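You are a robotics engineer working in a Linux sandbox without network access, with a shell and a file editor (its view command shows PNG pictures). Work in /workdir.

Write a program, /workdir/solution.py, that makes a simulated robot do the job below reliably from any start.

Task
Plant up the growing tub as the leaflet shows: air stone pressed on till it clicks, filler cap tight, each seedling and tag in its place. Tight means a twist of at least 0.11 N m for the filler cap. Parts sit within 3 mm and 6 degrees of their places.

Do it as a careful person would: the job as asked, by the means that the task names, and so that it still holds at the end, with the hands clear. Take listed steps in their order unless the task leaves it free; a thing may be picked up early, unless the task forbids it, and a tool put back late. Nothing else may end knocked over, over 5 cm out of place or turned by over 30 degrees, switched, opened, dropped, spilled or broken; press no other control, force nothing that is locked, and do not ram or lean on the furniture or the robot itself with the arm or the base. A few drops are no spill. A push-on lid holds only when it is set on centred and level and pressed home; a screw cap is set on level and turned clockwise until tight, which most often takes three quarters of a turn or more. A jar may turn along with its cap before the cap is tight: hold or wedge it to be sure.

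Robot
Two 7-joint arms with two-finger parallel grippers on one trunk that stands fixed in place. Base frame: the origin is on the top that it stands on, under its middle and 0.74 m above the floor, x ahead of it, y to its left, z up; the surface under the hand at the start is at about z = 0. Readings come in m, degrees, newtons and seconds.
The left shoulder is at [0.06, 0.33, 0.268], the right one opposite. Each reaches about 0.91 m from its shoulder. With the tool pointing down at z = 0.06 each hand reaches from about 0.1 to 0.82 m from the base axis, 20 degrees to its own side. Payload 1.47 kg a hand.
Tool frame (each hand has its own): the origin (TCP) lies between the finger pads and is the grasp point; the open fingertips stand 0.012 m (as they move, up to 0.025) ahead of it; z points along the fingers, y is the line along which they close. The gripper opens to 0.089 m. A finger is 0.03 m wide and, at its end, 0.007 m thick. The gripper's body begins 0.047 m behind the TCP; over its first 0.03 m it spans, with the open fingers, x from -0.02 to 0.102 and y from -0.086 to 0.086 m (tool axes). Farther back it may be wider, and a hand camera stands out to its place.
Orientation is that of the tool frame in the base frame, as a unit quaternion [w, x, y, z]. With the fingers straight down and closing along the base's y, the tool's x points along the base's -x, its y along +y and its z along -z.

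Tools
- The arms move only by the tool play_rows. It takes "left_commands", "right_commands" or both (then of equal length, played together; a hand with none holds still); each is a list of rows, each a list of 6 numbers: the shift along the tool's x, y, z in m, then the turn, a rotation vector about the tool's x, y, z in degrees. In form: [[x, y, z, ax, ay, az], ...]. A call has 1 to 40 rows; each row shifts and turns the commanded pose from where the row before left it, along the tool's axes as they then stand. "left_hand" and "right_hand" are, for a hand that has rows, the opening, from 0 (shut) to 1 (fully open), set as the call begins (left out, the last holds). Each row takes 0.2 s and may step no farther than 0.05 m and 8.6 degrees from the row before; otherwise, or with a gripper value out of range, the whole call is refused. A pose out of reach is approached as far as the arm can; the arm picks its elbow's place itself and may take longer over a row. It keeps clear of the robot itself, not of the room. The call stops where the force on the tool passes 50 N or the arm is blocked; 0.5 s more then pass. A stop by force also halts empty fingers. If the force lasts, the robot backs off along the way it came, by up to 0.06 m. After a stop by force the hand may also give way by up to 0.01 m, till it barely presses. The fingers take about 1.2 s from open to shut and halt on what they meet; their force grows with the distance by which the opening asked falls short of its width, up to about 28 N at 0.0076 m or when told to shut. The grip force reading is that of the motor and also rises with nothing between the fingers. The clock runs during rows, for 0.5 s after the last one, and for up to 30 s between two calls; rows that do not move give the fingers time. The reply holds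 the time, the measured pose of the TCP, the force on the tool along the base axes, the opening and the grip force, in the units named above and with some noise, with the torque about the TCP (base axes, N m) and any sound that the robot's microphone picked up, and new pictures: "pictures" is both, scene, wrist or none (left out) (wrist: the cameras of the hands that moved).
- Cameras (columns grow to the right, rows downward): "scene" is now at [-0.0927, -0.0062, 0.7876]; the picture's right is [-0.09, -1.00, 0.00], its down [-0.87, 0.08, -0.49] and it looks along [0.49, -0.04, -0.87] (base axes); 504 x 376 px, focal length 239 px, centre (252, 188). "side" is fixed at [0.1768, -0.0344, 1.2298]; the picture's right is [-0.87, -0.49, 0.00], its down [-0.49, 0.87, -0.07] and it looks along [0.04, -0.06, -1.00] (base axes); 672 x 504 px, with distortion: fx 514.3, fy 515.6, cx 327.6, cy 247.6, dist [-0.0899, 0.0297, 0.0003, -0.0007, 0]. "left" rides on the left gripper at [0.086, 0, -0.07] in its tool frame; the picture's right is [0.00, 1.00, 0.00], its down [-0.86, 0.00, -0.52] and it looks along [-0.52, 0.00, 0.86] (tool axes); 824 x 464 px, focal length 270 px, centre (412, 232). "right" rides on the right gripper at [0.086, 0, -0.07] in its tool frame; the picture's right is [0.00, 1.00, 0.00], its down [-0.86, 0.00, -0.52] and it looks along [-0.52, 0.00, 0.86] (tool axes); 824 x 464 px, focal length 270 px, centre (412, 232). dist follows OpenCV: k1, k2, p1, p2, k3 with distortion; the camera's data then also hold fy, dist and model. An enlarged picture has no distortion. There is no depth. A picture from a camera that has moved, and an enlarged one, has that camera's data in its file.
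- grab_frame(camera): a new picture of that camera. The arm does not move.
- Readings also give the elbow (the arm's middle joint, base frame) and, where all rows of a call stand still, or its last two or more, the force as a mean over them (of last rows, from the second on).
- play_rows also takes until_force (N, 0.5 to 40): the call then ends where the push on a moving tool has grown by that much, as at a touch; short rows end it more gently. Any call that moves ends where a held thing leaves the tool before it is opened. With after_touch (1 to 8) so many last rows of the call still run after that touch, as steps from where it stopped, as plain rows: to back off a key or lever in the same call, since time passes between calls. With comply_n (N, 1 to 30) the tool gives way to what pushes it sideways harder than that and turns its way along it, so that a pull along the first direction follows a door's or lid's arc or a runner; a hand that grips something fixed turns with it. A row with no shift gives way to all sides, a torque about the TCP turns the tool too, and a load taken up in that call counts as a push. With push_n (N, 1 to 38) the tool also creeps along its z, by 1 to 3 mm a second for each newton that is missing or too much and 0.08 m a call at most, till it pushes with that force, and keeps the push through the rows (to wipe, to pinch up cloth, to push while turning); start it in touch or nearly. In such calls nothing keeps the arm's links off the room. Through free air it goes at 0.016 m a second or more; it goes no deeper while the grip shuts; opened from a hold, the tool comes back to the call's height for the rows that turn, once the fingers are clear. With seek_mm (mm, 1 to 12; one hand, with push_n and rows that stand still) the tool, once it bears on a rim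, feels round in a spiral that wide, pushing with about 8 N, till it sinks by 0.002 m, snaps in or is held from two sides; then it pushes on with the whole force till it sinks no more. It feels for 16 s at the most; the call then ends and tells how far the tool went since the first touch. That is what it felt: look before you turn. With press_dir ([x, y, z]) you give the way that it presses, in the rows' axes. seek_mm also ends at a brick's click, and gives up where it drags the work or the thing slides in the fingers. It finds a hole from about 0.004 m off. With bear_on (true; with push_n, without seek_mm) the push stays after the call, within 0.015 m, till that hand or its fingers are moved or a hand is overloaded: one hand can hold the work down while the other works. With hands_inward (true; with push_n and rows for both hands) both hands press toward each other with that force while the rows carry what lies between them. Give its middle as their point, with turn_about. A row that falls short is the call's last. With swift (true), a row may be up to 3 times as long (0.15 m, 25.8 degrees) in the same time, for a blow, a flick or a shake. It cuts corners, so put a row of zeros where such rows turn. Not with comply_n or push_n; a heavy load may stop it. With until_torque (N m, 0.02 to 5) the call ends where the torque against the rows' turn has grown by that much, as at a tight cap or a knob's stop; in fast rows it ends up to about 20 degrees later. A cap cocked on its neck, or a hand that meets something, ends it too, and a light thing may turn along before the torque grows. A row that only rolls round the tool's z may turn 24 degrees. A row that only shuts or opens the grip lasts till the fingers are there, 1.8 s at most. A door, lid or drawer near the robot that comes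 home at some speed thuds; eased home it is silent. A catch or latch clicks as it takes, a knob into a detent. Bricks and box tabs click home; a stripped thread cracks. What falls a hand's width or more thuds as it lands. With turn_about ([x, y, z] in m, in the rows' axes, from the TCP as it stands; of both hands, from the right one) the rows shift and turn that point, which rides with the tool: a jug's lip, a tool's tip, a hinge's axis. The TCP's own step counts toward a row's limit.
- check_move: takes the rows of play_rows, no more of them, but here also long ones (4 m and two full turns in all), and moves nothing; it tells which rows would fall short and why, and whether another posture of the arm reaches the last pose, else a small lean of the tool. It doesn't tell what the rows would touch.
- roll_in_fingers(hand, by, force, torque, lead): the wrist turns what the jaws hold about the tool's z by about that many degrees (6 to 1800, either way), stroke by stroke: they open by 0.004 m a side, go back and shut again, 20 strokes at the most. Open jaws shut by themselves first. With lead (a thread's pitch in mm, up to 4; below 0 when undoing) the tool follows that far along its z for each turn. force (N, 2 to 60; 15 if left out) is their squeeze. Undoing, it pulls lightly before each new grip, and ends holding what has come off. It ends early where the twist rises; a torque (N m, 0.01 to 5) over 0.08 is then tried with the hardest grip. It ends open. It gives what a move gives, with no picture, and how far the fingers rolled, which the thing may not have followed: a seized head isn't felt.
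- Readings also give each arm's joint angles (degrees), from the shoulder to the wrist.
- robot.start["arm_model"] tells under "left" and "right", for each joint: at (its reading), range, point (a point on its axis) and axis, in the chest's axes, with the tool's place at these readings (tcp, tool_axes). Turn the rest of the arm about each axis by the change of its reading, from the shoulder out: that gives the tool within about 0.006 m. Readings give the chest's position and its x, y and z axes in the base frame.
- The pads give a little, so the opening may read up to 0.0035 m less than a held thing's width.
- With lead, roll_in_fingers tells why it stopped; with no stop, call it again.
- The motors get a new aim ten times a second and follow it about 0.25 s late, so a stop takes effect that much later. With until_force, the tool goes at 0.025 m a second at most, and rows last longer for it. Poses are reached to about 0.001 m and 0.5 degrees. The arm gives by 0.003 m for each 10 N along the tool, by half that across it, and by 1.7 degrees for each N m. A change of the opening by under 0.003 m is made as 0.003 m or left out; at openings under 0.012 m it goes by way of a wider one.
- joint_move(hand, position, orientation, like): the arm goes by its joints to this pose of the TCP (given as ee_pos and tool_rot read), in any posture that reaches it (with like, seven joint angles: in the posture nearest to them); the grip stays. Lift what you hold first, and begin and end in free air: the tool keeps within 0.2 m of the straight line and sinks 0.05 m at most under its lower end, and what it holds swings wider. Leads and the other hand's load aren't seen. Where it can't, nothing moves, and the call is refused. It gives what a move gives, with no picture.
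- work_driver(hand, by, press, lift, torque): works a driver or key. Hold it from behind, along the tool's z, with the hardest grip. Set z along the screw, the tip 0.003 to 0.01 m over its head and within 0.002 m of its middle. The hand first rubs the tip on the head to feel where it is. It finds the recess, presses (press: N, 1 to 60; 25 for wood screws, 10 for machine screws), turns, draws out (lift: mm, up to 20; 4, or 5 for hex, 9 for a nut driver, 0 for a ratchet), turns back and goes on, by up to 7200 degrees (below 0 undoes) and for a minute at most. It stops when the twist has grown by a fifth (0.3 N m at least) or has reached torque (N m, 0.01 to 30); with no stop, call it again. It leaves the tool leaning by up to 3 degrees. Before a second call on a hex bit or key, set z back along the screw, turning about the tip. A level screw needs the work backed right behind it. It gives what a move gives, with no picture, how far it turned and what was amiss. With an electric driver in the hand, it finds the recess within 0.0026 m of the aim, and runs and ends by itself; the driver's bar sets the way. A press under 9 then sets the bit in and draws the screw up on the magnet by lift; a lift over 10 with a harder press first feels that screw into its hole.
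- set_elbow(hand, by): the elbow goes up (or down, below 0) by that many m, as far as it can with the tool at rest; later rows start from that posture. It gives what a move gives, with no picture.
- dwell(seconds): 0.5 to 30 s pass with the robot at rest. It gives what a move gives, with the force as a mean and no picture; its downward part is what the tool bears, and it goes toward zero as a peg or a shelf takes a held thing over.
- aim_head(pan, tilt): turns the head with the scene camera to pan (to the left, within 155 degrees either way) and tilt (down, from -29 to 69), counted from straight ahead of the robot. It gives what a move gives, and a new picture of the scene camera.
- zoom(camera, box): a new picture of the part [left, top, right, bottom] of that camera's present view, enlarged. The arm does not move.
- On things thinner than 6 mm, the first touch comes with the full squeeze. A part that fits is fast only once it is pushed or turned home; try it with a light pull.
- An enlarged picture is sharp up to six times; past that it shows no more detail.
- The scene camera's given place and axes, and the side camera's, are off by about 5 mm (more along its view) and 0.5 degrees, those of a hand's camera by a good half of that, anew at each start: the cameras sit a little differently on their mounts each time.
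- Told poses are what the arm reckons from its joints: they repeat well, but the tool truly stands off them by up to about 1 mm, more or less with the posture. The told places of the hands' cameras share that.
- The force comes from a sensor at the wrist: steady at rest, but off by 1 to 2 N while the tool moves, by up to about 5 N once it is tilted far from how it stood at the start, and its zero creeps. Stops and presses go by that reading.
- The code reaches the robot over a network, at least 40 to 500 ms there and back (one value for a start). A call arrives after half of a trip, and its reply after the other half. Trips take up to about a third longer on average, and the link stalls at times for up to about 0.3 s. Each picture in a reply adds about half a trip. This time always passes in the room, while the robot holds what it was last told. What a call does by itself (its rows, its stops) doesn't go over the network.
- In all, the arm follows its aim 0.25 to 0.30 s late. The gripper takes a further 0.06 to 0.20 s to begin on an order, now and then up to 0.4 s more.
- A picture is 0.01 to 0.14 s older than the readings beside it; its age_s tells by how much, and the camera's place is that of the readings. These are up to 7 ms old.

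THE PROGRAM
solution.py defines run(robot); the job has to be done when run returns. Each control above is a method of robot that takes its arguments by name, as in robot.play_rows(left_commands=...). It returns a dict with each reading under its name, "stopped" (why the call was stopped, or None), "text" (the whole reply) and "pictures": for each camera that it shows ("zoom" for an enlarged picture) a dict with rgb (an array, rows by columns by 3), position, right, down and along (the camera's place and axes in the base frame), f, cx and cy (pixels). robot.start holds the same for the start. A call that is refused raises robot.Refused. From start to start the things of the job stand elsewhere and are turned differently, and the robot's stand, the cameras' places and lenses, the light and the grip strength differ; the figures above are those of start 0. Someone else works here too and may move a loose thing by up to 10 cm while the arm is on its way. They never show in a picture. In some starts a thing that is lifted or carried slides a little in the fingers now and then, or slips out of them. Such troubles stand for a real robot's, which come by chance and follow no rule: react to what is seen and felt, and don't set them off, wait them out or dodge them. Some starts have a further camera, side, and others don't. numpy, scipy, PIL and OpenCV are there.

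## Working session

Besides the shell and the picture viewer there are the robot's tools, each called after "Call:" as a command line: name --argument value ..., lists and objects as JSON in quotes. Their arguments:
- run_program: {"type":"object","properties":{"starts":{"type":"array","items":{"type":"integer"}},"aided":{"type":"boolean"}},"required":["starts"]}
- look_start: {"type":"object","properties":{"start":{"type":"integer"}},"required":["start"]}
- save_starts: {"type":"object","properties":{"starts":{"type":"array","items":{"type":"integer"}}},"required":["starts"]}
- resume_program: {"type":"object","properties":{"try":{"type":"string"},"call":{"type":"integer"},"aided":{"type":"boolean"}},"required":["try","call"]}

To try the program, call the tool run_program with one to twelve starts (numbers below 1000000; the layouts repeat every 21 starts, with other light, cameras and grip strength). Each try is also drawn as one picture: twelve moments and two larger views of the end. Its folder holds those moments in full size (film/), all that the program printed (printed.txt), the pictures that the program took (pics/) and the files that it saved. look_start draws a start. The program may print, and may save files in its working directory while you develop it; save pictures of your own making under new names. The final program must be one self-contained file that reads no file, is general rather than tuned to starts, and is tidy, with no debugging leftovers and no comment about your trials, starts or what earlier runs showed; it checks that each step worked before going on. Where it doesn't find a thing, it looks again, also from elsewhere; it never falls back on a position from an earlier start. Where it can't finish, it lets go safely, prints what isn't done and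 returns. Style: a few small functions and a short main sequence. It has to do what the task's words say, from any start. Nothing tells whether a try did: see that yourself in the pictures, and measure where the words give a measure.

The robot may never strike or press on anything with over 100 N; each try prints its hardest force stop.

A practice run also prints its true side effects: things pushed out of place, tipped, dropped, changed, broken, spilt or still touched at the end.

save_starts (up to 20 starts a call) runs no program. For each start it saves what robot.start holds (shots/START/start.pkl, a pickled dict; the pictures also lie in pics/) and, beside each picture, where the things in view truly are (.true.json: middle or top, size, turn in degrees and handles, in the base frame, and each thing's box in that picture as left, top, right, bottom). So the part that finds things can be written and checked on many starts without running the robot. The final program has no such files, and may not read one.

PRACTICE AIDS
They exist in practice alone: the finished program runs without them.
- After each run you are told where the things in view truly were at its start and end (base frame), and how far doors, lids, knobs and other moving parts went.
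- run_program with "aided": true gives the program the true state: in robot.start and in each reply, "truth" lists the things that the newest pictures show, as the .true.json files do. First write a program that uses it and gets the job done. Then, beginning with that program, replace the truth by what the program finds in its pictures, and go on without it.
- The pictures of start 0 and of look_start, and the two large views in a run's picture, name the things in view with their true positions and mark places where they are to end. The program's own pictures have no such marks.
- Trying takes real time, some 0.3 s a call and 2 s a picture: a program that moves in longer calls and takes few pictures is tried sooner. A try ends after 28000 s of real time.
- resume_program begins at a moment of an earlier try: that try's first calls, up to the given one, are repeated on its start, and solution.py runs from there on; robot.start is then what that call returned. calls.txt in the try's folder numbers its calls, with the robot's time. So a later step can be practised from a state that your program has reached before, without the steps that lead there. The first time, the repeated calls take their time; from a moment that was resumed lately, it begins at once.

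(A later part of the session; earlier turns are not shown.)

View /workdir/tmp/m.png

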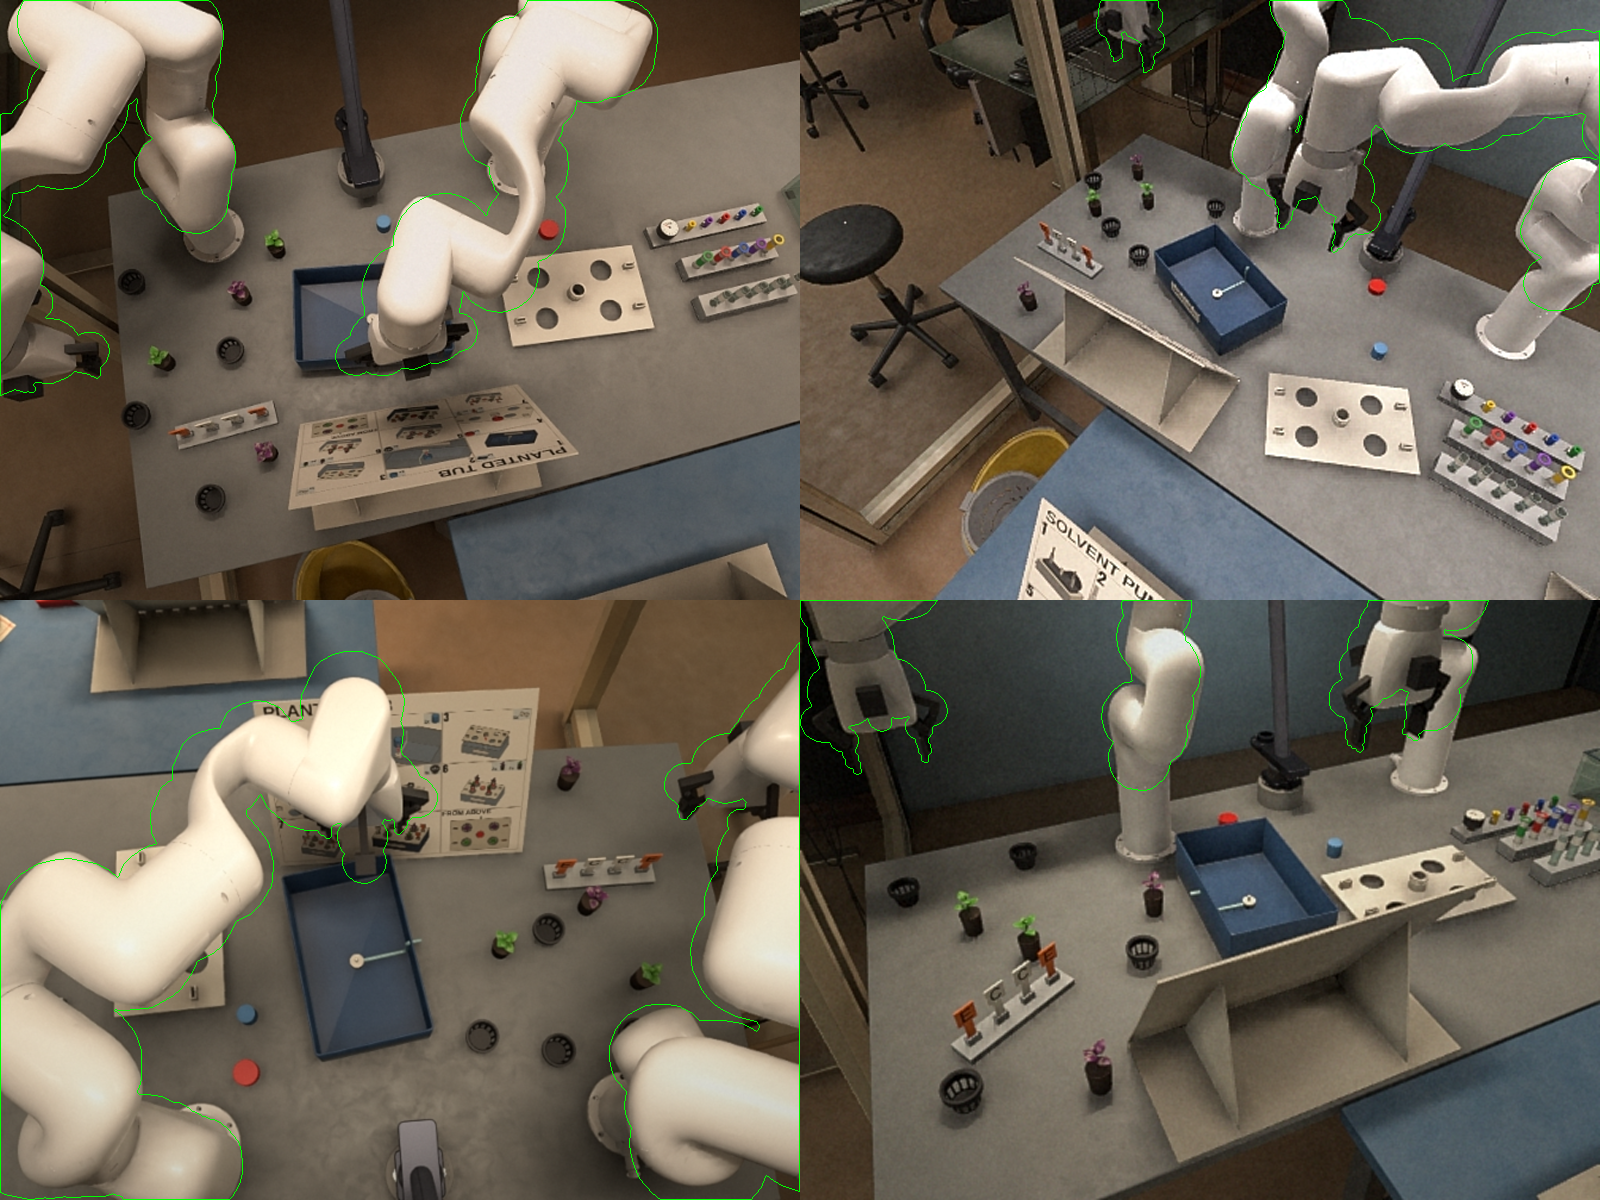

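```bash
cd /workdir; cat build.sh; wc -l src/*.py; cat src/a_head.py src/b_kinds.py src/c_arm.py
```

```text
cd /workdir; cat src/*.py tmp/dbg.py > solution.py; python3 -m py_compile solution.py && wc -l solution.py
  121 src/a_head.py
   86 src/b_kinds.py
  161 src/c_arm.py
  144 src/d_view.py
  104 src/e_room.py
  110 src/f_plan.py
  112 src/g_find.py
  195 src/h_steps.py
 1033 total
"""Plant up the growing tub: air stone, lid, filler cap, net pots, seedlings and tags.

Lengths are in metres, angles in degrees, and poses are 4 x 4 matrices in the base frame.
"""
import itertools
from dataclasses import dataclass, replace

import cv2
import numpy as np
from numpy.linalg import inv, norm
from scipy.linalg import null_space
from scipy.optimize import least_squares
from scipy.spatial.transform import Rotation


class Setback(Exception):
    """A step did not work out as planned."""


# ---------------------------------------------------------------- geometry

def pose(x=0.0, y=0.0, z=0.0, yaw=0.0, pitch=0.0, roll=0.0):
    T = np.eye(4)
    T[:3, :3] = Rotation.from_euler("ZYX", [yaw, pitch, roll], degrees=True).as_matrix()
    T[:3, 3] = x, y, z
    return T


def moved(T, points):
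    return points @ np.swapaxes(T[..., :3, :3], -1, -2) + T[..., None, :3, 3]


def at_height(T, z):
    T = T.copy()
    T[..., 2, 3] = z
    return T


def unit(vectors):
    return vectors / norm(vectors, axis=-1, keepdims=True).clip(1e-12)


def heading(vector):
    return np.degrees(np.arctan2(vector[..., 1], vector[..., 0]))


def wrapped(angle, period=360):
    return (angle + period / 2) % period - period / 2


def apart(A, B):
    """Distance between two poses, seen from above."""
    return norm(A[:2, 3] - B[:2, 3])


def tilt(T):
    return np.degrees(np.arccos(np.clip(T[2, 2], -1, 1)))


def ring(radius, z, x=0.0, y=0.0, count=40):
    a = np.linspace(0, 2 * np.pi, count, endpoint=False)
    return np.c_[x + radius * np.cos(a), y + radius * np.sin(a), np.full(count, z)]


def slab(half_x, half_y, *heights, x=0.0, y=0.0):
    corners = itertools.product((x - half_x, x + half_x), (y - half_y, y + half_y), heights)
    return np.array(list(corners))


def block(T, half_x, half_y, top, radius=0.0, x=0.0, y=0.0):
    """An upright obstacle: a rectangle in the frame T, grown by a radius."""
    centre = (T @ pose(x, y))[:3, 3]
    return [centre[0], centre[1], np.radians(heading(T[:3, 0])), half_x, half_y, radius, centre[2] + top]


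def clearance(centres, radii, blocks):
    """Least distance from each set of spheres to the blocks."""
    x, y, turn, half_x, half_y, radius, top = np.array(blocks, np.float32).T
    c = centres.astype(np.float32)[..., None]
    dx, dy = c[..., 0, :] - x, c[..., 1, :] - y
    u = np.abs(dx * np.cos(turn) + dy * np.sin(turn)) - half_x
    v = np.abs(dy * np.cos(turn) - dx * np.sin(turn)) - half_y
    side = np.hypot(u.clip(0), v.clip(0)) + np.maximum(u, v).clip(None, 0) - radius
    above = c[..., 2, :] - top
    distance = np.hypot(side.clip(0), above.clip(0)) + np.maximum(side, above).clip(None, 0)
    return (distance.min(-1) - radii).min(-1)


def ground_gap(places, blocks):
    """How far each place is from the nearest block, seen from above."""
    return clearance(places[:, None] * [1, 1, 0] - [0, 0, 1], 0, blocks)


def silhouette(body, eye, count):
    """Points spread along the outline that an eye sees of a body of convex pieces, and their tangents."""
    pieces = body.reshape(-1, *body.shape[-2:])
    back = unit(unit(eye - pieces).mean((0, 1)))
    across = null_space([back])[:, 0]

    def flat(points):
        return (points - eye) @ np.c_[across, np.cross(back, across)] / ((eye - points) @ back)[:, None]

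    hulls = [piece[cv2.convexHull(np.float32(flat(piece)), returnPoints=False)[:, 0]] for piece in pieces]
    corners, sides = np.vstack(hulls), np.vstack([np.roll(hull, -1, 0) - hull for hull in hulls])
    ends = np.cumsum(norm(sides, axis=1))
    way = (np.arange(count) + 0.5) / count * ends[-1]
    side = np.searchsorted(ends, way)
    tangents = unit(sides[side])
    points = corners[side] + sides[side] - tangents * (ends[side] - way)[:, None]
    bare = np.ones(count, bool)
    for hull in hulls:
        inward = unit(np.cross(hull - eye, hull - np.roll(hull, -1, 0)))
        bare &= ((points - eye) @ inward.T).min(1) < 1e-4
    return points[bare], tangents[bare]


def rim(shape, width, count=24):
    """Pairs of points just inside and just outside a shape's outline."""
    places, tangents = silhouette(shape, np.array([0, 0, 99]), count)
    outward = width * np.cross(tangents, [0, 0, 1])
    return np.stack([places - outward, places + outward], 1)


# ---------------------------------------------------------------- the parts

@dataclass(eq=False)
class Kind:
    """What is known of a part, in its own frame (origin under its middle).

    mark: how to spot it from above: hue, height, contrast and the point pairs that show it.
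    outlines: convex bodies, each with the hue in which it stands out.
    solids: the arguments of block() that cover it.
    yaws: the turns in which it looks different.
    width, grip_height: where the fingertips take it.
    """
    name: str
    mark: tuple
    outlines: list
    solids: list
    yaws: tuple = (0,)
    width: float = 0.0
    grip_height: float = 0.0

    @property
    def round(self):
        return len(self.yaws) == 1

    @property
    def height(self):
        return max(solid[2] for solid in self.solids)


def turned(*profile):
    return np.vstack([ring(radius, z) for radius, z in profile])


CORNERS = list(itertools.product((1, -1), (1, -1)))
HOLES = [(0.066 * i, 0.043 * j) for i, j in CORNERS]
SLOTS = [(0.122 * i, 0.043 * j) for i, j in CORNERS]
HALF_TURN = tuple(range(0, 180, 4))
FRONT = rim(slab(0.21, 0.025, 0, y=0.017), 0.009, 48)

TUB = Kind("tub", ("blue", 0.07, 0.25, rim(slab(0.147, 0.092, 0), 0.015, 36)),
           [(slab(0.145, 0.09, 0, 0.084), "blue"), (turned((0.0112, 0.006), (0.0112, 0.018)), "pale")],
           [(0.145, 0.09, 0.003)] + [(0.145, 0.003, 0.085, 0, 0, y) for y in (-0.087, 0.087)]
           + [(0.003, 0.09, 0.085, 0, x, 0) for x in (-0.142, 0.142)], HALF_TURN)
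LID = Kind("lid", ("bright", 0.015, 0.3, np.vstack([rim(slab(0.145, 0.09, 0), 0.007, 28)]
                                                   + [rim(ring(0.0223, 0, *hole), -0.007, 4) for hole in HOLES])),
           [(slab(0.145, 0.09, 0.014), "bright")] + [(ring(0.0223, 0.014, *hole), "dark") for hole in HOLES]
           + [(slab(0.0075, 0.0016, 0.029, x=x, y=y), "dark") for x, y in SLOTS],
           [(0.145, 0.09, 0), (0, 0, 0.04, 0.016)], HALF_TURN, 0.032, 0.02)
LEAFLET = Kind("leaflet", ("pale", 0.015, 0.2, FRONT[FRONT[:, 1, 1] < 0.04]),
               [(np.vstack([slab(0.21, 0, 0.004), slab(0.21, 0, 0.264, y=0.15)]), None)],
               [(0.212, 0.095 - y / 2, 1.73 * y + 0.035, 0, 0, 0.095 + y / 2) for y in np.arange(0, 0.15, 0.017)],
               tuple(range(-110, -69, 2)))
HOLDER = Kind("tag holder", ("bright", 0.015, 0.2, rim(slab(0.094, 0.0215, 0), 0.006, 32)),
              [(slab(0.094, 0.0215, 0.012), "bright")], [(0.094, 0.0215, 0.028)], HALF_TURN)
STONE = Kind("air stone", ("blue", 0.015, 0.5, rim(ring(0.0155, 0), 0.007)),
             [(turned((0.0144, 0), (0.0144, 0.028), (0.009, 0.031)), "blue")], [(0, 0, 0.03, 0.015)], width=0.0285, grip_height=0.012)
CAP = Kind("filler cap", ("red", 0.015, 0.6, rim(ring(0.02, 0), 0.006)),
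           [(turned((0.0197, 0.001), (0.0197, 0.0185)), "red")], [(0, 0, 0.018, 0.02)], width=0.0396, grip_height=0.005)
POT = Kind("net pot", ("dark", 0.03, 0.6, rim(ring(0.027, 0), 0.007)),
           [(np.array([turned((0.0165, 0), (0.022, 0.027)), turned((0.0256, 0.027), (0.0256, 0.0368))]), "dark")],
           [(0, 0, 0.036, 0.026)],
           width=0.049, grip_height=0.027)
GREEN, PURPLE = (Kind(f"{colour} seedling", (colour, 0.07, 0.17, rim(ring(0.018, 0), 0.011)),
                      [(turned((0.0145, 0.0043), (0.0172, 0.0442)), "dark")], [(0, 0, 0.078, 0.019)],
                      width=0.0336, grip_height=0.032) for colour in ("green", "purple"))
ORANGE, WHITE = (Kind(f"{colour} tag", None, [(np.array([slab(0.007, 0.0011, 0, 0.038), slab(0.015, 0.0011, 0.038, 0.068)]), None)], [(0.015, 0.002, 0.068)],
                      HALF_TURN, 0.0023, 0.048) for colour in ("orange", "white"))


@dataclass(eq=False)
class Thing:
    """A part in the room, placed relative to the thing that carries it."""
    kind: Kind
    offset: np.ndarray
    base: "Thing" = None
    held: bool = False

    @property
    def pose(self):
        return self.base.pose @ self.offset if self.base else self.offset

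    def blocks(self):
        sunk = self.kind is POT and self.base
        return [] if self.held or sunk else [block(self.pose, *solid) for solid in self.kind.solids]


# ---------------------------------------------------------------- arms

FULL_GAP = 0.089
HOVER = 0.25
TUCKED = ([-35, 0, 125, 0, 90], [-10, 0, 95, 0, 95])
EASY_RANGE = np.array([[-170, -110, -170, 15, -170, -90, -160], [170, 110, 170, 184, 170, 170, 160]])
STILL = [0.0] * 6
HAND_BODY = [(0.045, 0, -0.04, 0.016), (0.086, 0, -0.07, 0.027), (0.068, 0, -0.105, 0.03), (0.04, 0, -0.14, 0.035),
             (0, 0, -0.14, 0.05)]


def tip_length(gap):
    """How far the fingertips stand ahead of the grasp point."""
    return np.sqrt(0.055 ** 2 - (gap / 2 - 0.01) ** 2) - 0.03


def finger_spheres(gap):
    """Rows of x, y, z and radius that cover the fingers, in the tool frame."""
    tip, half = tip_length(gap), gap / 2
    finger = [(x, half + 0.004, tip - 0.004, 0.005) for x in (-0.011, 0, 0.011)]
    finger += [(x, half + 0.007, tip - back, 0.009) for x in (-0.008, 0.008) for back in (0.017, 0.031)]
    finger += [(0, half + 0.008, tip - 0.05, 0.019), (0, half + 0.028, tip - 0.077, 0.026), (0, 0.035, -0.1, 0.042)]
    return np.array(finger + [(x, -y, z, r) for x, y, z, r in finger])


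class Arm:
    """One arm: its kinematics, its latest readings and its basic moves."""

    def __init__(self, robot, side, readings):
        self.robot, self.side, self.readings = robot, side, readings
        model, chest = robot.start["arm_model"][side], np.array(robot.start["chest position"])
        self.zero, self.limits = np.array(model["at"]), np.array(model["range"])
        self.points = np.array(model["point"]) + chest
        self.axes = np.array(model["axis"]) / norm(model["axis"], axis=1)[:, None]
        self.home = pose(*(model["tcp"] + chest))
        self.home[:3, :3] = Rotation.from_matrix(np.array(model["tool_axes"]).T).as_matrix()
        self.foot = pose(*self.points[0, :2])
        self.inward = -np.sign(self.foot[1, 3])
        self.rest = self.read("joint angles")
        self.links = self.cover_links()
        self.mount, self.grey, self.load, self.snags = np.zeros(6), np.zeros(3), [], []

    def cover_links(self):
        """For each link up to the wrist, rows of x, y, z and radius at the model's posture."""
        _, shoulder, top, elbow, _, wrist, flange = self.points
        up, out, bend = top - shoulder, -self.inward * self.axes, self.home[:3, 2]
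        back = self.axes[4] * (self.axes[4] @ (elbow - wrist))
        links = [[(shoulder, 0.06), (shoulder - [0, 0, 0.08], 0.056)],
                 [(shoulder + share * up - 0.07 * out[1], 0.056) for share in (0, 0.17, 0.34)]
                 + [(shoulder + share * up, 0.056) for share in (0.45, 0.62, 0.8)],
                 [(elbow, 0.058), (shoulder + 0.92 * up, 0.056)],
                 [(place + 0.068 * out[3], 0.054) for place in (elbow, (elbow + wrist + 0.8 * back) / 2)]
                 + [(wrist + 0.8 * back + 0.05 * out[3], 0.054)] + [(wrist + share * back, 0.052) for share in (0.75, 0.6, 0.45)],
                 [(wrist + share * back + side * out[5], 0.044) for share, side in ((0.35, 0.045), (0.18, 0.07), (0, 0.068))],
                 [(wrist, 0.056), (flange - 0.125 * bend, 0.052), (flange - 0.07 * bend, 0.052), (flange - 0.02 * bend, 0.052)]]
        return [np.array([[*centre, radius] for centre, radius in link]) for link in links]

    def read(self, name):
        return np.array(self.readings[f"{self.side}_{name}"], float)

    @property
    def tool(self):
        T = pose(*self.read("ee_pos"))
        T[:3, :3] = Rotation.from_quat(np.roll(self.read("tool_rot"), -1)).as_matrix()
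        return T

    def frames(self, Q):
        """How each link has moved from the model's posture, for rows of joint angles."""
        turns = np.tile(np.eye(4), (7, len(Q), 1, 1))
        for turn, point, axis, angle in zip(turns, self.points, self.axes, (Q - self.zero).T):
            turn[:, :3, :3] = Rotation.from_rotvec(angle[:, None] * axis, degrees=True).as_matrix()
            turn[:, :3, 3] = point - turn[:, :3, :3] @ point
        return np.array(list(itertools.accumulate(turns, np.matmul)))

    def inverse(self, goals, Q):
        """Joint angles near Q for the goal poses, and whether each is reached."""
        for _ in range(25):
            frames = self.frames(Q).swapaxes(0, 1)
            T, axes = frames[:, 6] @ self.home, (frames[..., :3, :3] @ self.axes[..., None])[..., 0]
            places = moved(frames, self.points[:, None])[:, :, 0]
            turn = Rotation.from_matrix(goals[:, :3, :3] @ T[:, :3, :3].transpose(0, 2, 1)).as_rotvec()
            error = np.hstack([goals[:, :3, 3] - T[:, :3, 3], 0.3 * turn])
            J = np.concatenate([np.cross(axes, T[:, None, :3, 3] - places), 0.3 * axes], 2)
            damped = J.transpose(0, 2, 1) @ J + 1e-4 * np.eye(6)
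            step = np.degrees(J @ np.linalg.solve(damped, error[..., None]))[..., 0]
            step /= np.maximum(1, np.abs(step).max(1) / 20)[:, None]
            Q = np.clip(Q + step, self.limits[:, 0] + 3, self.limits[:, 1] - 3)
        return Q, norm(error, axis=1) < 0.001

    def guess(self, goals, swing):
        """Elbow-up joint angles to start a search from, with the elbow swung aside."""
        bearing = heading(goals[:, :3, 3] - self.foot[:3, 3])
        Q = np.tile([0.0, -30, 0, 140, 0, 70, 0], (len(goals), 1))
        Q[:, 0] = self.axes[0, 2] * bearing + swing
        Q[:, 2] -= swing
        Q[:, 6] = self.axes[0, 2] * wrapped(bearing - heading(goals[:, :3, 0]))
        return Q

    def spheres(self, Q, gap, load=()):
        """Spheres that cover the links, then the hand and a load: centres, radii, count of links."""
        frames, hand = self.frames(Q), np.vstack([finger_spheres(gap), HAND_BODY, *load])
        frames[6] = frames[6] @ self.home
        centres = [moved(frame, rows[:, :3]) for frame, rows in zip(frames, self.links + [hand])]
        radii = np.vstack(self.links + [hand])[:, 3]
        return np.concatenate(centres, 1), radii, len(radii) - len(hand)

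    def call(self, control, **arguments):
        try:
            reply = getattr(self.robot, control)(**arguments)
        except self.robot.Refused as refusal:
            raise Setback(f"the {self.side} arm refused a move: {refusal}") from refusal
        self.readings.update(reply)
        if "left the tool" in str(reply.get("stopped")):
            raise Setback(f"something slipped out of the {self.side} hand")
        return reply

    def play(self, rows, gap=None, **options):
        if gap is not None:
            options[f"{self.side}_hand"] = float(np.clip(gap / FULL_GAP, 0, 1))
        return self.call("play_rows", **{f"{self.side}_commands": rows}, **options)

    def slide(self, goal, step=0.04, **options):
        """Move the tool on a straight line."""
        start = self.tool
        shift = goal[:3, 3] - start[:3, 3]
        turn = Rotation.from_matrix(start[:3, :3].T @ goal[:3, :3]).as_rotvec(degrees=True)
        count = int(np.clip(np.ceil(max(norm(shift) / step, norm(turn) / 8)), 1, 39))
        frames = start[:3, :3] @ Rotation.from_rotvec(np.outer(np.arange(count), turn / count), True).as_matrix()
        rows = [[*map(float, R.T @ shift / count), *map(float, turn / count)] for R in frames]
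        return self.play(rows + [STILL], **options)

    def lower(self, goal, gap=None, force=4):
        """Line up over a goal, then sink till it is reached or touched. Returns the height left."""
        self.slide(at_height(goal, self.tool[2, 3]), gap=gap)
        self.slide(goal, 0.01, until_force=force)
        return self.tool[2, 3] - goal[2, 3]

    def reach(self, goal, gap=None):
        """Sink to a goal in free air. A place where that fails is shunned from then on."""
        if self.lower(goal, gap) > 0.003:
            self.snags.append(goal)
            raise Setback(f"something is in the way of the {self.side} hand")

    def rise(self):
        """Go straight up to the height for travelling, gently at first."""
        for height, step in ((min(HOVER, self.tool[2, 3] + 0.03), 0.006), (HOVER, 0.025)):
            if height > self.tool[2, 3] + 0.002:
                self.slide(at_height(self.tool, height), step)

    def swing(self, q):
        """Move by the joints to a posture."""
        T = self.frames(q[None])[6, 0] @ self.home
        quaternion = np.roll(Rotation.from_matrix(T[:3, :3]).as_quat(), 1)
        self.snags.append(T)
        reply = self.call("joint_move", hand=self.side, position=T[:3, 3].tolist(),
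                          orientation=quaternion.tolist(), like=q.tolist())
        if reply["stopped"]:
            raise Setback(f"the {self.side} arm was stopped on its way")
        self.snags.pop()
```

```bash
cd /workdir; cat src/d_view.py src/e_room.py src/f_plan.py
```

```text
# ---------------------------------------------------------------- pictures

class View:
    """One picture of a hand camera, and how far away the robot itself blocks each pixel."""

    def __init__(self, arm, picture, spheres):
        self.arm, self.tool = arm, arm.tool
        self.told = pose(*picture["position"])
        self.told[:3, :3] = np.array([picture["right"], picture["down"], picture["along"]]).T
        self.focal, self.centre = picture["f"], np.array([picture["cx"], picture["cy"]]) - 0.5
        height, width = picture["rgb"].shape[:2]
        pixels = np.stack(np.meshgrid(np.arange(1.5, width, 4), np.arange(1.5, height, 4)), -1)
        rays = np.dstack([(pixels - self.centre) / self.focal, np.ones(pixels.shape[:2])])
        centres = moved(inv(self.camera()), spheres[:, :3])
        along = unit(rays) @ centres.T
        pierced = ((centres ** 2).sum(1) - along ** 2 < (spheres[:, 3] + 0.002) ** 2) & (along > 0)
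        cover = cv2.resize(np.where(pierced, along, 9).min(2), (width, height), interpolation=cv2.INTER_NEAREST)
        rgb = cv2.GaussianBlur(picture["rgb"].astype(np.float32), (0, 0), 0.8)
        self.layers = np.dstack([np.log(rgb + 8), cover]).astype(np.float32)

    def camera(self, mount=None):
        return self.told @ pose(*(self.arm.mount if mount is None else mount))

    def project(self, points, mount=None):
        camera = self.camera(mount)
        local = (points - camera[:3, 3]) @ camera[:3, :3]
        return local[..., :2] / local[..., 2:].clip(1e-3) * self.focal + self.centre

    def colours(self, points, nudge=0.0):
        """Log colours, relative to the bench's grey, for a 2-D array of points; NaN where unseen."""
        u, v = np.moveaxis(self.project(points) + nudge, -1, 0).astype(np.float32)
        seen = cv2.remap(self.layers, u, v, cv2.INTER_LINEAR, borderValue=(np.nan,) * 4)
        open_view = seen[..., 3] > norm(points - self.told[:3, 3], axis=-1) - 0.04
        return np.where(open_view[..., None], seen[..., :3] - self.arm.grey, np.nan)


HUES = {
    "bright": lambda r, g, b: (r + g + b) / 3,
    "dark": lambda r, g, b: -(r + g + b) / 3,
    "blue": lambda r, g, b: b - r,
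    "pale": lambda r, g, b: r + g - b,
    "red": lambda r, g, b: r - np.maximum(g, b),
    "green": lambda r, g, b: g - np.maximum(r, b),
    "purple": lambda r, g, b: np.minimum(r, b) - g,
}


def hue(name, colours):
    return HUES[name](*np.moveaxis(colours, -1, 0))


def grid(centre, half_x, half_y, z, step=0.003):
    xs, ys = (c + np.arange(-half, half + step / 2, step) for c, half in zip(centre, (half_x, half_y)))
    return np.stack(np.meshgrid(xs, ys, [z], indexing="ij"), -1)[:, :, 0]


def mosaic(views, points):
    """The colours that the steeper views agree on."""
    layers = []
    for view in views:
        ray = points - view.told[:3, 3]
        steep = np.hypot(ray[..., 0], ray[..., 1]) < -1.2 * ray[..., 2]
        layers.append(np.where(steep[..., None], view.colours(points), np.nan))
    layers = np.sort(layers, axis=0)
    count = np.isfinite(layers).sum(0, keepdims=True)
    return sum(np.take_along_axis(layers, i.clip(0), 0)[0] for i in ((count - 1) // 2, count // 2)) / 2


def candidates(kind, views, centre, half_x, half_y, z, step=0.003):
    """Poses at which the kind's mark shows in an area, best first, with their scores."""
    name, level, contrast, pairs = kind.mark
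    points = grid(centre, half_x, half_y, z + level, step)
    image = np.pad(hue(name, mosaic(views, points)).astype(np.float32) / contrast, 90, constant_values=np.nan)
    rows, columns = points.shape[:2]
    best, best_yaw = np.full((rows, columns), -1.0), np.zeros((rows, columns))
    for yaw in kind.yaws:
        total, seen = np.zeros((2, rows, columns), np.float32)
        for pair in np.rint(moved(pose(yaw=yaw), pairs) / step).astype(int) + 90:
            inner, outer = (image[i:i + rows, j:j + columns] for i, j, _ in pair)
            rise = np.clip(inner - outer, -1, 1)
            total += np.where(np.isfinite(rise), rise, 0)
            seen += np.isfinite(rise)
        score = total / np.maximum(seen, 0.7 * len(pairs))
        best_yaw[score > best] = yaw
        best = np.maximum(best, score)
    best = cv2.GaussianBlur(best, (0, 0), 0.7)
    peaks = np.argwhere((best >= cv2.dilate(best, np.ones((11, 11)))) & (best > 0.25))
    found = [(best[i, j], pose(*points[i, j, :2], z, best_yaw[i, j])) for i, j in peaks]
    return sorted(found, key=lambda entry: -entry[0])


def edges(view, body, name, reach):
    """Find the edges near a body's outline: outline points, pixels found, normals, pixel size."""
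    count = int(np.clip(norm(np.ptp(body.reshape(-1, 3), axis=0)) / 0.0007, 24, 120))
    points, tangents = silhouette(body, view.camera()[:3, 3], count)
    pixel = norm(points - view.told[:3, 3], axis=1).min() / view.focal
    pixels = view.project(points)
    normals = unit(view.project(points + 1e-4 * tangents) - pixels)[:, ::-1] * [-1, 1]
    span = np.clip(np.ceil(reach / pixel), 2, 60)
    offsets = np.arange(-span - 2, span + 2.1, 0.5)
    colours = view.colours(points[:, None], offsets[:, None] * normals[:, None])
    seen = np.isfinite(colours).all((1, 2))
    steps = colours[seen, 1:-7] - colours[seen, 7:-1]
    slope = hue(name, steps) if name else norm(steps, axis=2)
    peak = (slope * (1 - 0.3 * (offsets[4:-4] / span) ** 2)).argmax(1)
    light = np.exp(2 * np.take_along_axis(colours[seen], (peak[:, None] + np.arange(9))[..., None], 1))
    gains = (np.diff(light, axis=1) * (light[:, -1:] - light[:, :1])).sum(2).clip(1e-12)
    shift = offsets[peak] + gains @ np.arange(0.25, 4, 0.5) / gains.sum(1)
    shift[slope.max(1) < 0.1] = 99
    return points[seen], pixels[seen] + shift[:, None] * normals[seen], normals[seen], pixel


def fit(views, outlines, T, spread, reach=0.008, calibrate=None):
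    """Adjust a pose, within its spread, until the outlines lie on the pictures' edges.

    Returns the pose and, for each view, the share of the outlines that was found.
    With calibrate, the mount of that arm's camera is adjusted as well.
    """
    scale = np.r_[spread, [0.003] * 3 + [0.4] * 3 if calibrate else [0] * 6]
    free, first, x = scale > 0, T, np.zeros(12)
    for reach in reach * np.array([1, 0.6, 0.3, 0.15, 0.1]):
        found = [(view, *edges(view, moved(T, body), name, reach)) for view in views for body, name in outlines]
        found = [(view, moved(inv(T), points), pixels, normals, max(1, 0.0003 / pixel, reach / pixel / 4))
                 for view, points, pixels, normals, pixel in found]

        def misfit(values):
            x[free] = values * scale[free]
            return np.concatenate([((view.project(moved(first @ pose(*x[:6]), points), x[6:] if calibrate else None)
                                     - pixels) * normals).sum(1) / noise
                                   for view, points, pixels, normals, noise in found])

        def cost(values):
            error = misfit(values)
            return np.r_[np.sign(error) * np.sqrt(np.log1p(error ** 2)), values]

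        error = misfit(least_squares(cost, x[free] / scale[free], max_nfev=12).x)
        T = first @ pose(*x[:6])
        if calibrate:
            calibrate.mount = x[6:].copy()
    hits = np.split(np.abs(error) < 1.5, np.cumsum([len(entry[1]) for entry in found])[:-1])
    shares = np.reshape([hit.mean() if len(hit) > 10 else np.nan for hit in hits], (len(views), -1))
    return T, np.nan_to_num(np.nanmean(shares, 1))


# ---------------------------------------------------------------- the room

def bench_end(view):
    """Where the grey bench gives way to the warm floor, on the robot's right."""
    points = grid((0.5, -0.675), 0.2, 0.325, 0, 0.004)
    colours = view.colours(points)
    warmth = np.where(colours.max(2) > np.log(33), -hue("blue", colours), np.nan)
    fall = np.nan_to_num(np.clip(warmth[:, :-4] - warmth[:, 4:], -0.25, 0.25)).mean(0)
    return points[0, fall.argmax() + 2, 1]


class Room:
    """The arms, the things and the free space between them. One arm works while the other rests."""

    def __init__(self, robot):
        readings = dict(robot.start)
        self.arms = [Arm(robot, side, readings) for side in ("left", "right")]
        self.end = bench_end(self.view(self.arms[1], robot.start["pictures"]["right"]))
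        self.fixtures = [block(pose(0, self.end - 0.565), 2, 0.5, 2), block(pose(0.2, self.end - 0.135), 0.07, 0.1, 2),
                         block(pose(-0.08), 0.03, 0, 1, 0.05), block(pose(-0.02), 0.06, 0, 0.08, 0.045),
                         block(pose(0.36, self.end + 1.62), 0.12, 0.5, 0.11),
                         block(pose(0.62, self.end + 1.8), 0.12, 0.5, 0.27)]
        self.fixtures += [block(arm.foot, 0, 0, 0.015, 0.066) for arm in self.arms]
        self.unexplored = [block(pose(0.6), 0.1, 1, 0.27), block(pose(), 2, 2, 0.15)]
        self.things = []

    def other(self, arm):
        return self.arms[arm is self.arms[0]]

    def all(self, *kinds):
        return [thing for thing in self.things if thing.kind in kinds]

    def blocks(self, without=None):
        return self.fixtures + [solid for thing in self.things if thing is not without for solid in thing.blocks()]

    def view(self, arm, picture):
        other = self.other(arm)
        centres, radii, _ = other.spheres(other.read("joint angles")[None], other.read("finger_gap"))
        fingers = finger_spheres(arm.read("finger_gap"))
        columns = [(*a.foot[:2, 3], z, 0.05) for a in self.arms for z in np.arange(0.03, 0.25, 0.05)]
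        return View(arm, picture, np.vstack([np.c_[centres[0], radii], columns,
                                             np.c_[moved(arm.tool, fingers[:, :3]), fingers[:, 3]]]))

    def look(self, arm):
        return self.view(arm, arm.call("grab_frame", camera=arm.side)["pictures"][arm.side])

    def margin(self, arm, Q, gap, without=None, load=()):
        """The free space around the arm in each posture."""
        centres, radii, links = arm.spheres(Q, gap, load)
        other = self.other(arm)
        theirs, their_radii, _ = other.spheres(other.rest[None], FULL_GAP)
        between = norm(centres[:, :, None] - theirs[0], axis=-1) - their_radii - radii[:, None]
        columns = [block(arm.foot, 0, 0, 0.34, 0.06), block(other.foot, 0, 0, 0.25, 0.052)]
        own = clearance(centres[:, links:], radii[links:], columns)
        around = clearance(centres, radii, self.blocks(without) + self.unexplored)
        margin = np.minimum.reduce([around, between.min((1, 2)) - 0.085, own])
        return np.where((centres[..., 2] - radii).min(1) > -0.002, margin, -1)

    def travel(self, arm, goal):
        """Go to a posture by a free way, drawing the hand in between if need be."""
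        self.rest(self.other(arm))
        start, gap = arm.read("joint angles"), arm.read("finger_gap")
        vias = [np.r_[turn, tuck, roll] for tuck in (*TUCKED, start[1:6], goal[1:6])
                for turn in (start[0], goal[0], 25) for roll in (start[6], goal[6])]
        needed = min(self.margin(arm, np.array([start, goal]), gap, load=arm.load).min(), 0.015) - 0.004
        best, best_route = -1, None
        for route in (list(stops) for count in range(3) for stops in itertools.permutations(vias, count)):
            way = np.vstack([np.linspace(a, b, 24) for a, b in zip([start] + route, route + [goal])])
            margin = self.margin(arm, way, gap, load=arm.load).min()
            if margin > best + 0.001:
                best, best_route = margin, route
            if best > needed:
                break
        if best < min(needed, -0.004):
            raise Setback(f"there is no free way for the {arm.side} arm")
        for posture in best_route + [goal]:
            arm.swing(posture)

    def rest(self, arm):
        if np.abs(arm.read("joint angles") - arm.rest).max() > 5:
            self.travel(arm, arm.rest)

    def lookouts(self, arm, bearings):
        """High postures that look down on the bench at these bearings, counted inward."""
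        postures = []
        for bearing in bearings:
            goals = np.array([arm.foot @ pose(yaw=bearing * arm.inward) @ pose(reach, 0, 0.43, 0, -lean, 180)
                              for reach, lean in ((0.38, 20), (0.42, 10), (0.46, 0))])
            Q, reached = arm.inverse(goals, arm.guess(goals, 0))
            postures += list(Q[reached & (self.margin(arm, Q, FULL_GAP) > 0.01)][:1])
        return postures

    def make_way(self):
        """Raise both hands and give each arm a resting place at its own side."""
        for arm in self.arms:
            raised = arm.tool
            raised[1:3, 3] = np.maximum(raised[1:3, 3], [self.end + 0.1, 0.38])
            arm.slide(raised)
            arm.rest = arm.read("joint angles")
        for arm in self.arms:
            arm.rest = self.lookouts(arm, range(-50, 30, 10))[0]
            self.rest(arm)


# ---------------------------------------------------------------- planning

AMPLE = 0.012
TURNS = np.arange(0, 360, 15)
SWINGS = (0, -25, 25, -50, 50, -85, 85)


@dataclass
class Carry:
    """One way to take a thing to a seat: the grip in the thing's frame and the postures above both ends."""
    score: float
    arm: Arm
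    grip: np.ndarray
    first: np.ndarray
    last: np.ndarray
    seat: Thing


def grips(kind, lean, floor):
    """Tool poses on a part, all round it, that keep the fingertips above a height on it."""
    dip = 0.008 * np.cos(np.radians(lean)) + 0.015 * abs(np.sin(np.radians(lean)))
    height = max(kind.grip_height + 0.006, floor + dip)
    return np.array([pose(0, 0, height, turn, -lean, 180) @ pose(z=0.008 - tip_length(kind.width))
                     for turn in (TURNS[::12] if kind in (ORANGE, WHITE) else TURNS)])


def stances(room, arm, tools, gap, without=None):
    """For each tool pose, the best posture above it and a score for the free space on the way down."""
    swings = np.repeat(SWINGS, len(tools))
    low = np.tile(tools, (len(SWINGS), 1, 1))
    high = at_height(low, HOVER)
    above, reached = arm.inverse(high, arm.guess(high, swings))
    below, also_reached = arm.inverse(low, above)
    score = np.where(reached & also_reached, AMPLE, -1)
    for Q in (above, below):
        spare = np.minimum(Q - EASY_RANGE[0], EASY_RANGE[1] - Q).min(1)
        score = np.minimum.reduce([score, room.margin(arm, Q, gap, without), spare * 0.001])
    for snag in arm.snags:
        near = norm(low[:, :2, 3] - snag[:2, 3], axis=1) < 0.03
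        score -= 0.004 * near * (1 + (low[:, :3, 0] @ snag[:3, 0] > 0.9))
    score -= 4e-5 * np.abs(swings) + 1e-5 * np.abs(above[:, 6])
    best = score.reshape(len(SWINGS), -1).argmax(0) * len(tools) + np.arange(len(tools))
    return above[best], score[best]


def settings(room, thing, arm, holds, seat):
    """For each grip: the best way round for the thing in its seat, the posture above it and its score."""
    turns = TURNS if thing.kind.round else TURNS[::12]
    seats = [replace(seat, offset=seat.offset @ pose(yaw=turn)) for turn in turns]
    tools = np.array([turned_seat.pose @ grip for grip in holds for turned_seat in seats])
    postures, scores = stances(room, arm, tools, thing.kind.width + 0.016, thing)
    best = scores.reshape(len(holds), -1).argmax(1) + len(seats) * np.arange(len(holds))
    return [(seats[i % len(seats)], postures[i], scores[i]) for i in best]


def best_carry(room, thing, source, seat, leans):
    """The best single carry from a pose to a seat, with either arm."""
    kind, options = thing.kind, []
    for lean, arm in itertools.product(leans, room.arms):
        if max(apart(arm.foot, source), apart(arm.foot, seat.pose)) > 0.85:
            continue
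        holds, cost = grips(kind, lean, kind.grip_height if seat.base else 0.005), 1e-3 * abs(lean) ** 0.4
        first, taking = stances(room, arm, source @ holds, kind.width + 0.027, thing)
        picks = np.argsort(-taking)[:1 if kind.round else None]
        for i, (turned_seat, last, setting) in zip(picks, settings(room, thing, arm, holds[picks], seat)):
            score = min(taking[i], setting) + 0.1 * (taking[i] + setting) - cost
            options.append(Carry(score, arm, holds[i], first[i], last, turned_seat))
        if max(carry.score for carry in options) > AMPLE - cost:
            break
    return max(options, key=lambda carry: carry.score, default=None)


def stopovers(room, thing, goal):
    """Free seats where a thing can be set down to be taken anew, handiest first."""
    if thing.kind in (ORANGE, WHITE):
        seats = [Thing(thing.kind, pose(*slot, 0.014), room.all(LID)[0]) for slot in SLOTS]
        return [seat for seat in seats if all(apart(seat.pose, other.pose) > 0.02 for other in room.things)]
    places = grid((0.35, room.end + 0.58), 0.25, 0.5, 0, 0.025).reshape(-1, 3)
    space = ground_gap(places, room.blocks(thing)) - norm(thing.kind.outlines[0][0][..., :2], axis=-1).max()
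    seats = []
    for arm in sorted(room.arms, key=lambda arm: apart(arm.foot, thing.pose)):
        reach = norm(places - arm.foot[:3, 3], axis=1)
        worth = np.minimum(space, 0.06) - 0.1 * norm(places - (thing.pose + goal)[:3, 3] / 2, axis=1)
        worth[(space < 0.02) | (reach < 0.24) | (reach > 0.6)] = -1
        for _ in range(3):
            best = places[worth.argmax()]
            seats += [Thing(thing.kind, pose(*best))] * bool(worth.max() > -1)
            worth[norm(places - best, axis=1) < 0.1] = -1
    return seats


def plan(room, thing, seat):
    """The next carry that brings a thing to its seat, straight or by a stopover."""
    leans = (0, 12, -12, 24, -24, 36, -36, -42, 48, 58)
    last_leans = leans if thing.kind in (ORANGE, WHITE) else leans[:1] if thing.kind in (STONE, CAP) else leans[:3]
    options = [best_carry(room, thing, thing.pose, seat, last_leans)]
    for stopover in stopovers(room, thing, seat.pose):
        if any(carry and carry.score > 0.006 for carry in options):
            break
        onward = best_carry(room, thing, stopover.pose, seat, last_leans)
        carry = onward and onward.score > 0 and best_carry(room, thing, thing.pose, stopover, leans)
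        if carry:
            carry.score = min(carry.score + 0.003, onward.score) - 0.003
            options.append(carry)
    options = [carry for carry in options if carry and carry.score > -0.006]
    if not options:
        raise Setback(f"no arm can take the {thing.kind.name} to its place")
    return max(options, key=lambda carry: carry.score)
```

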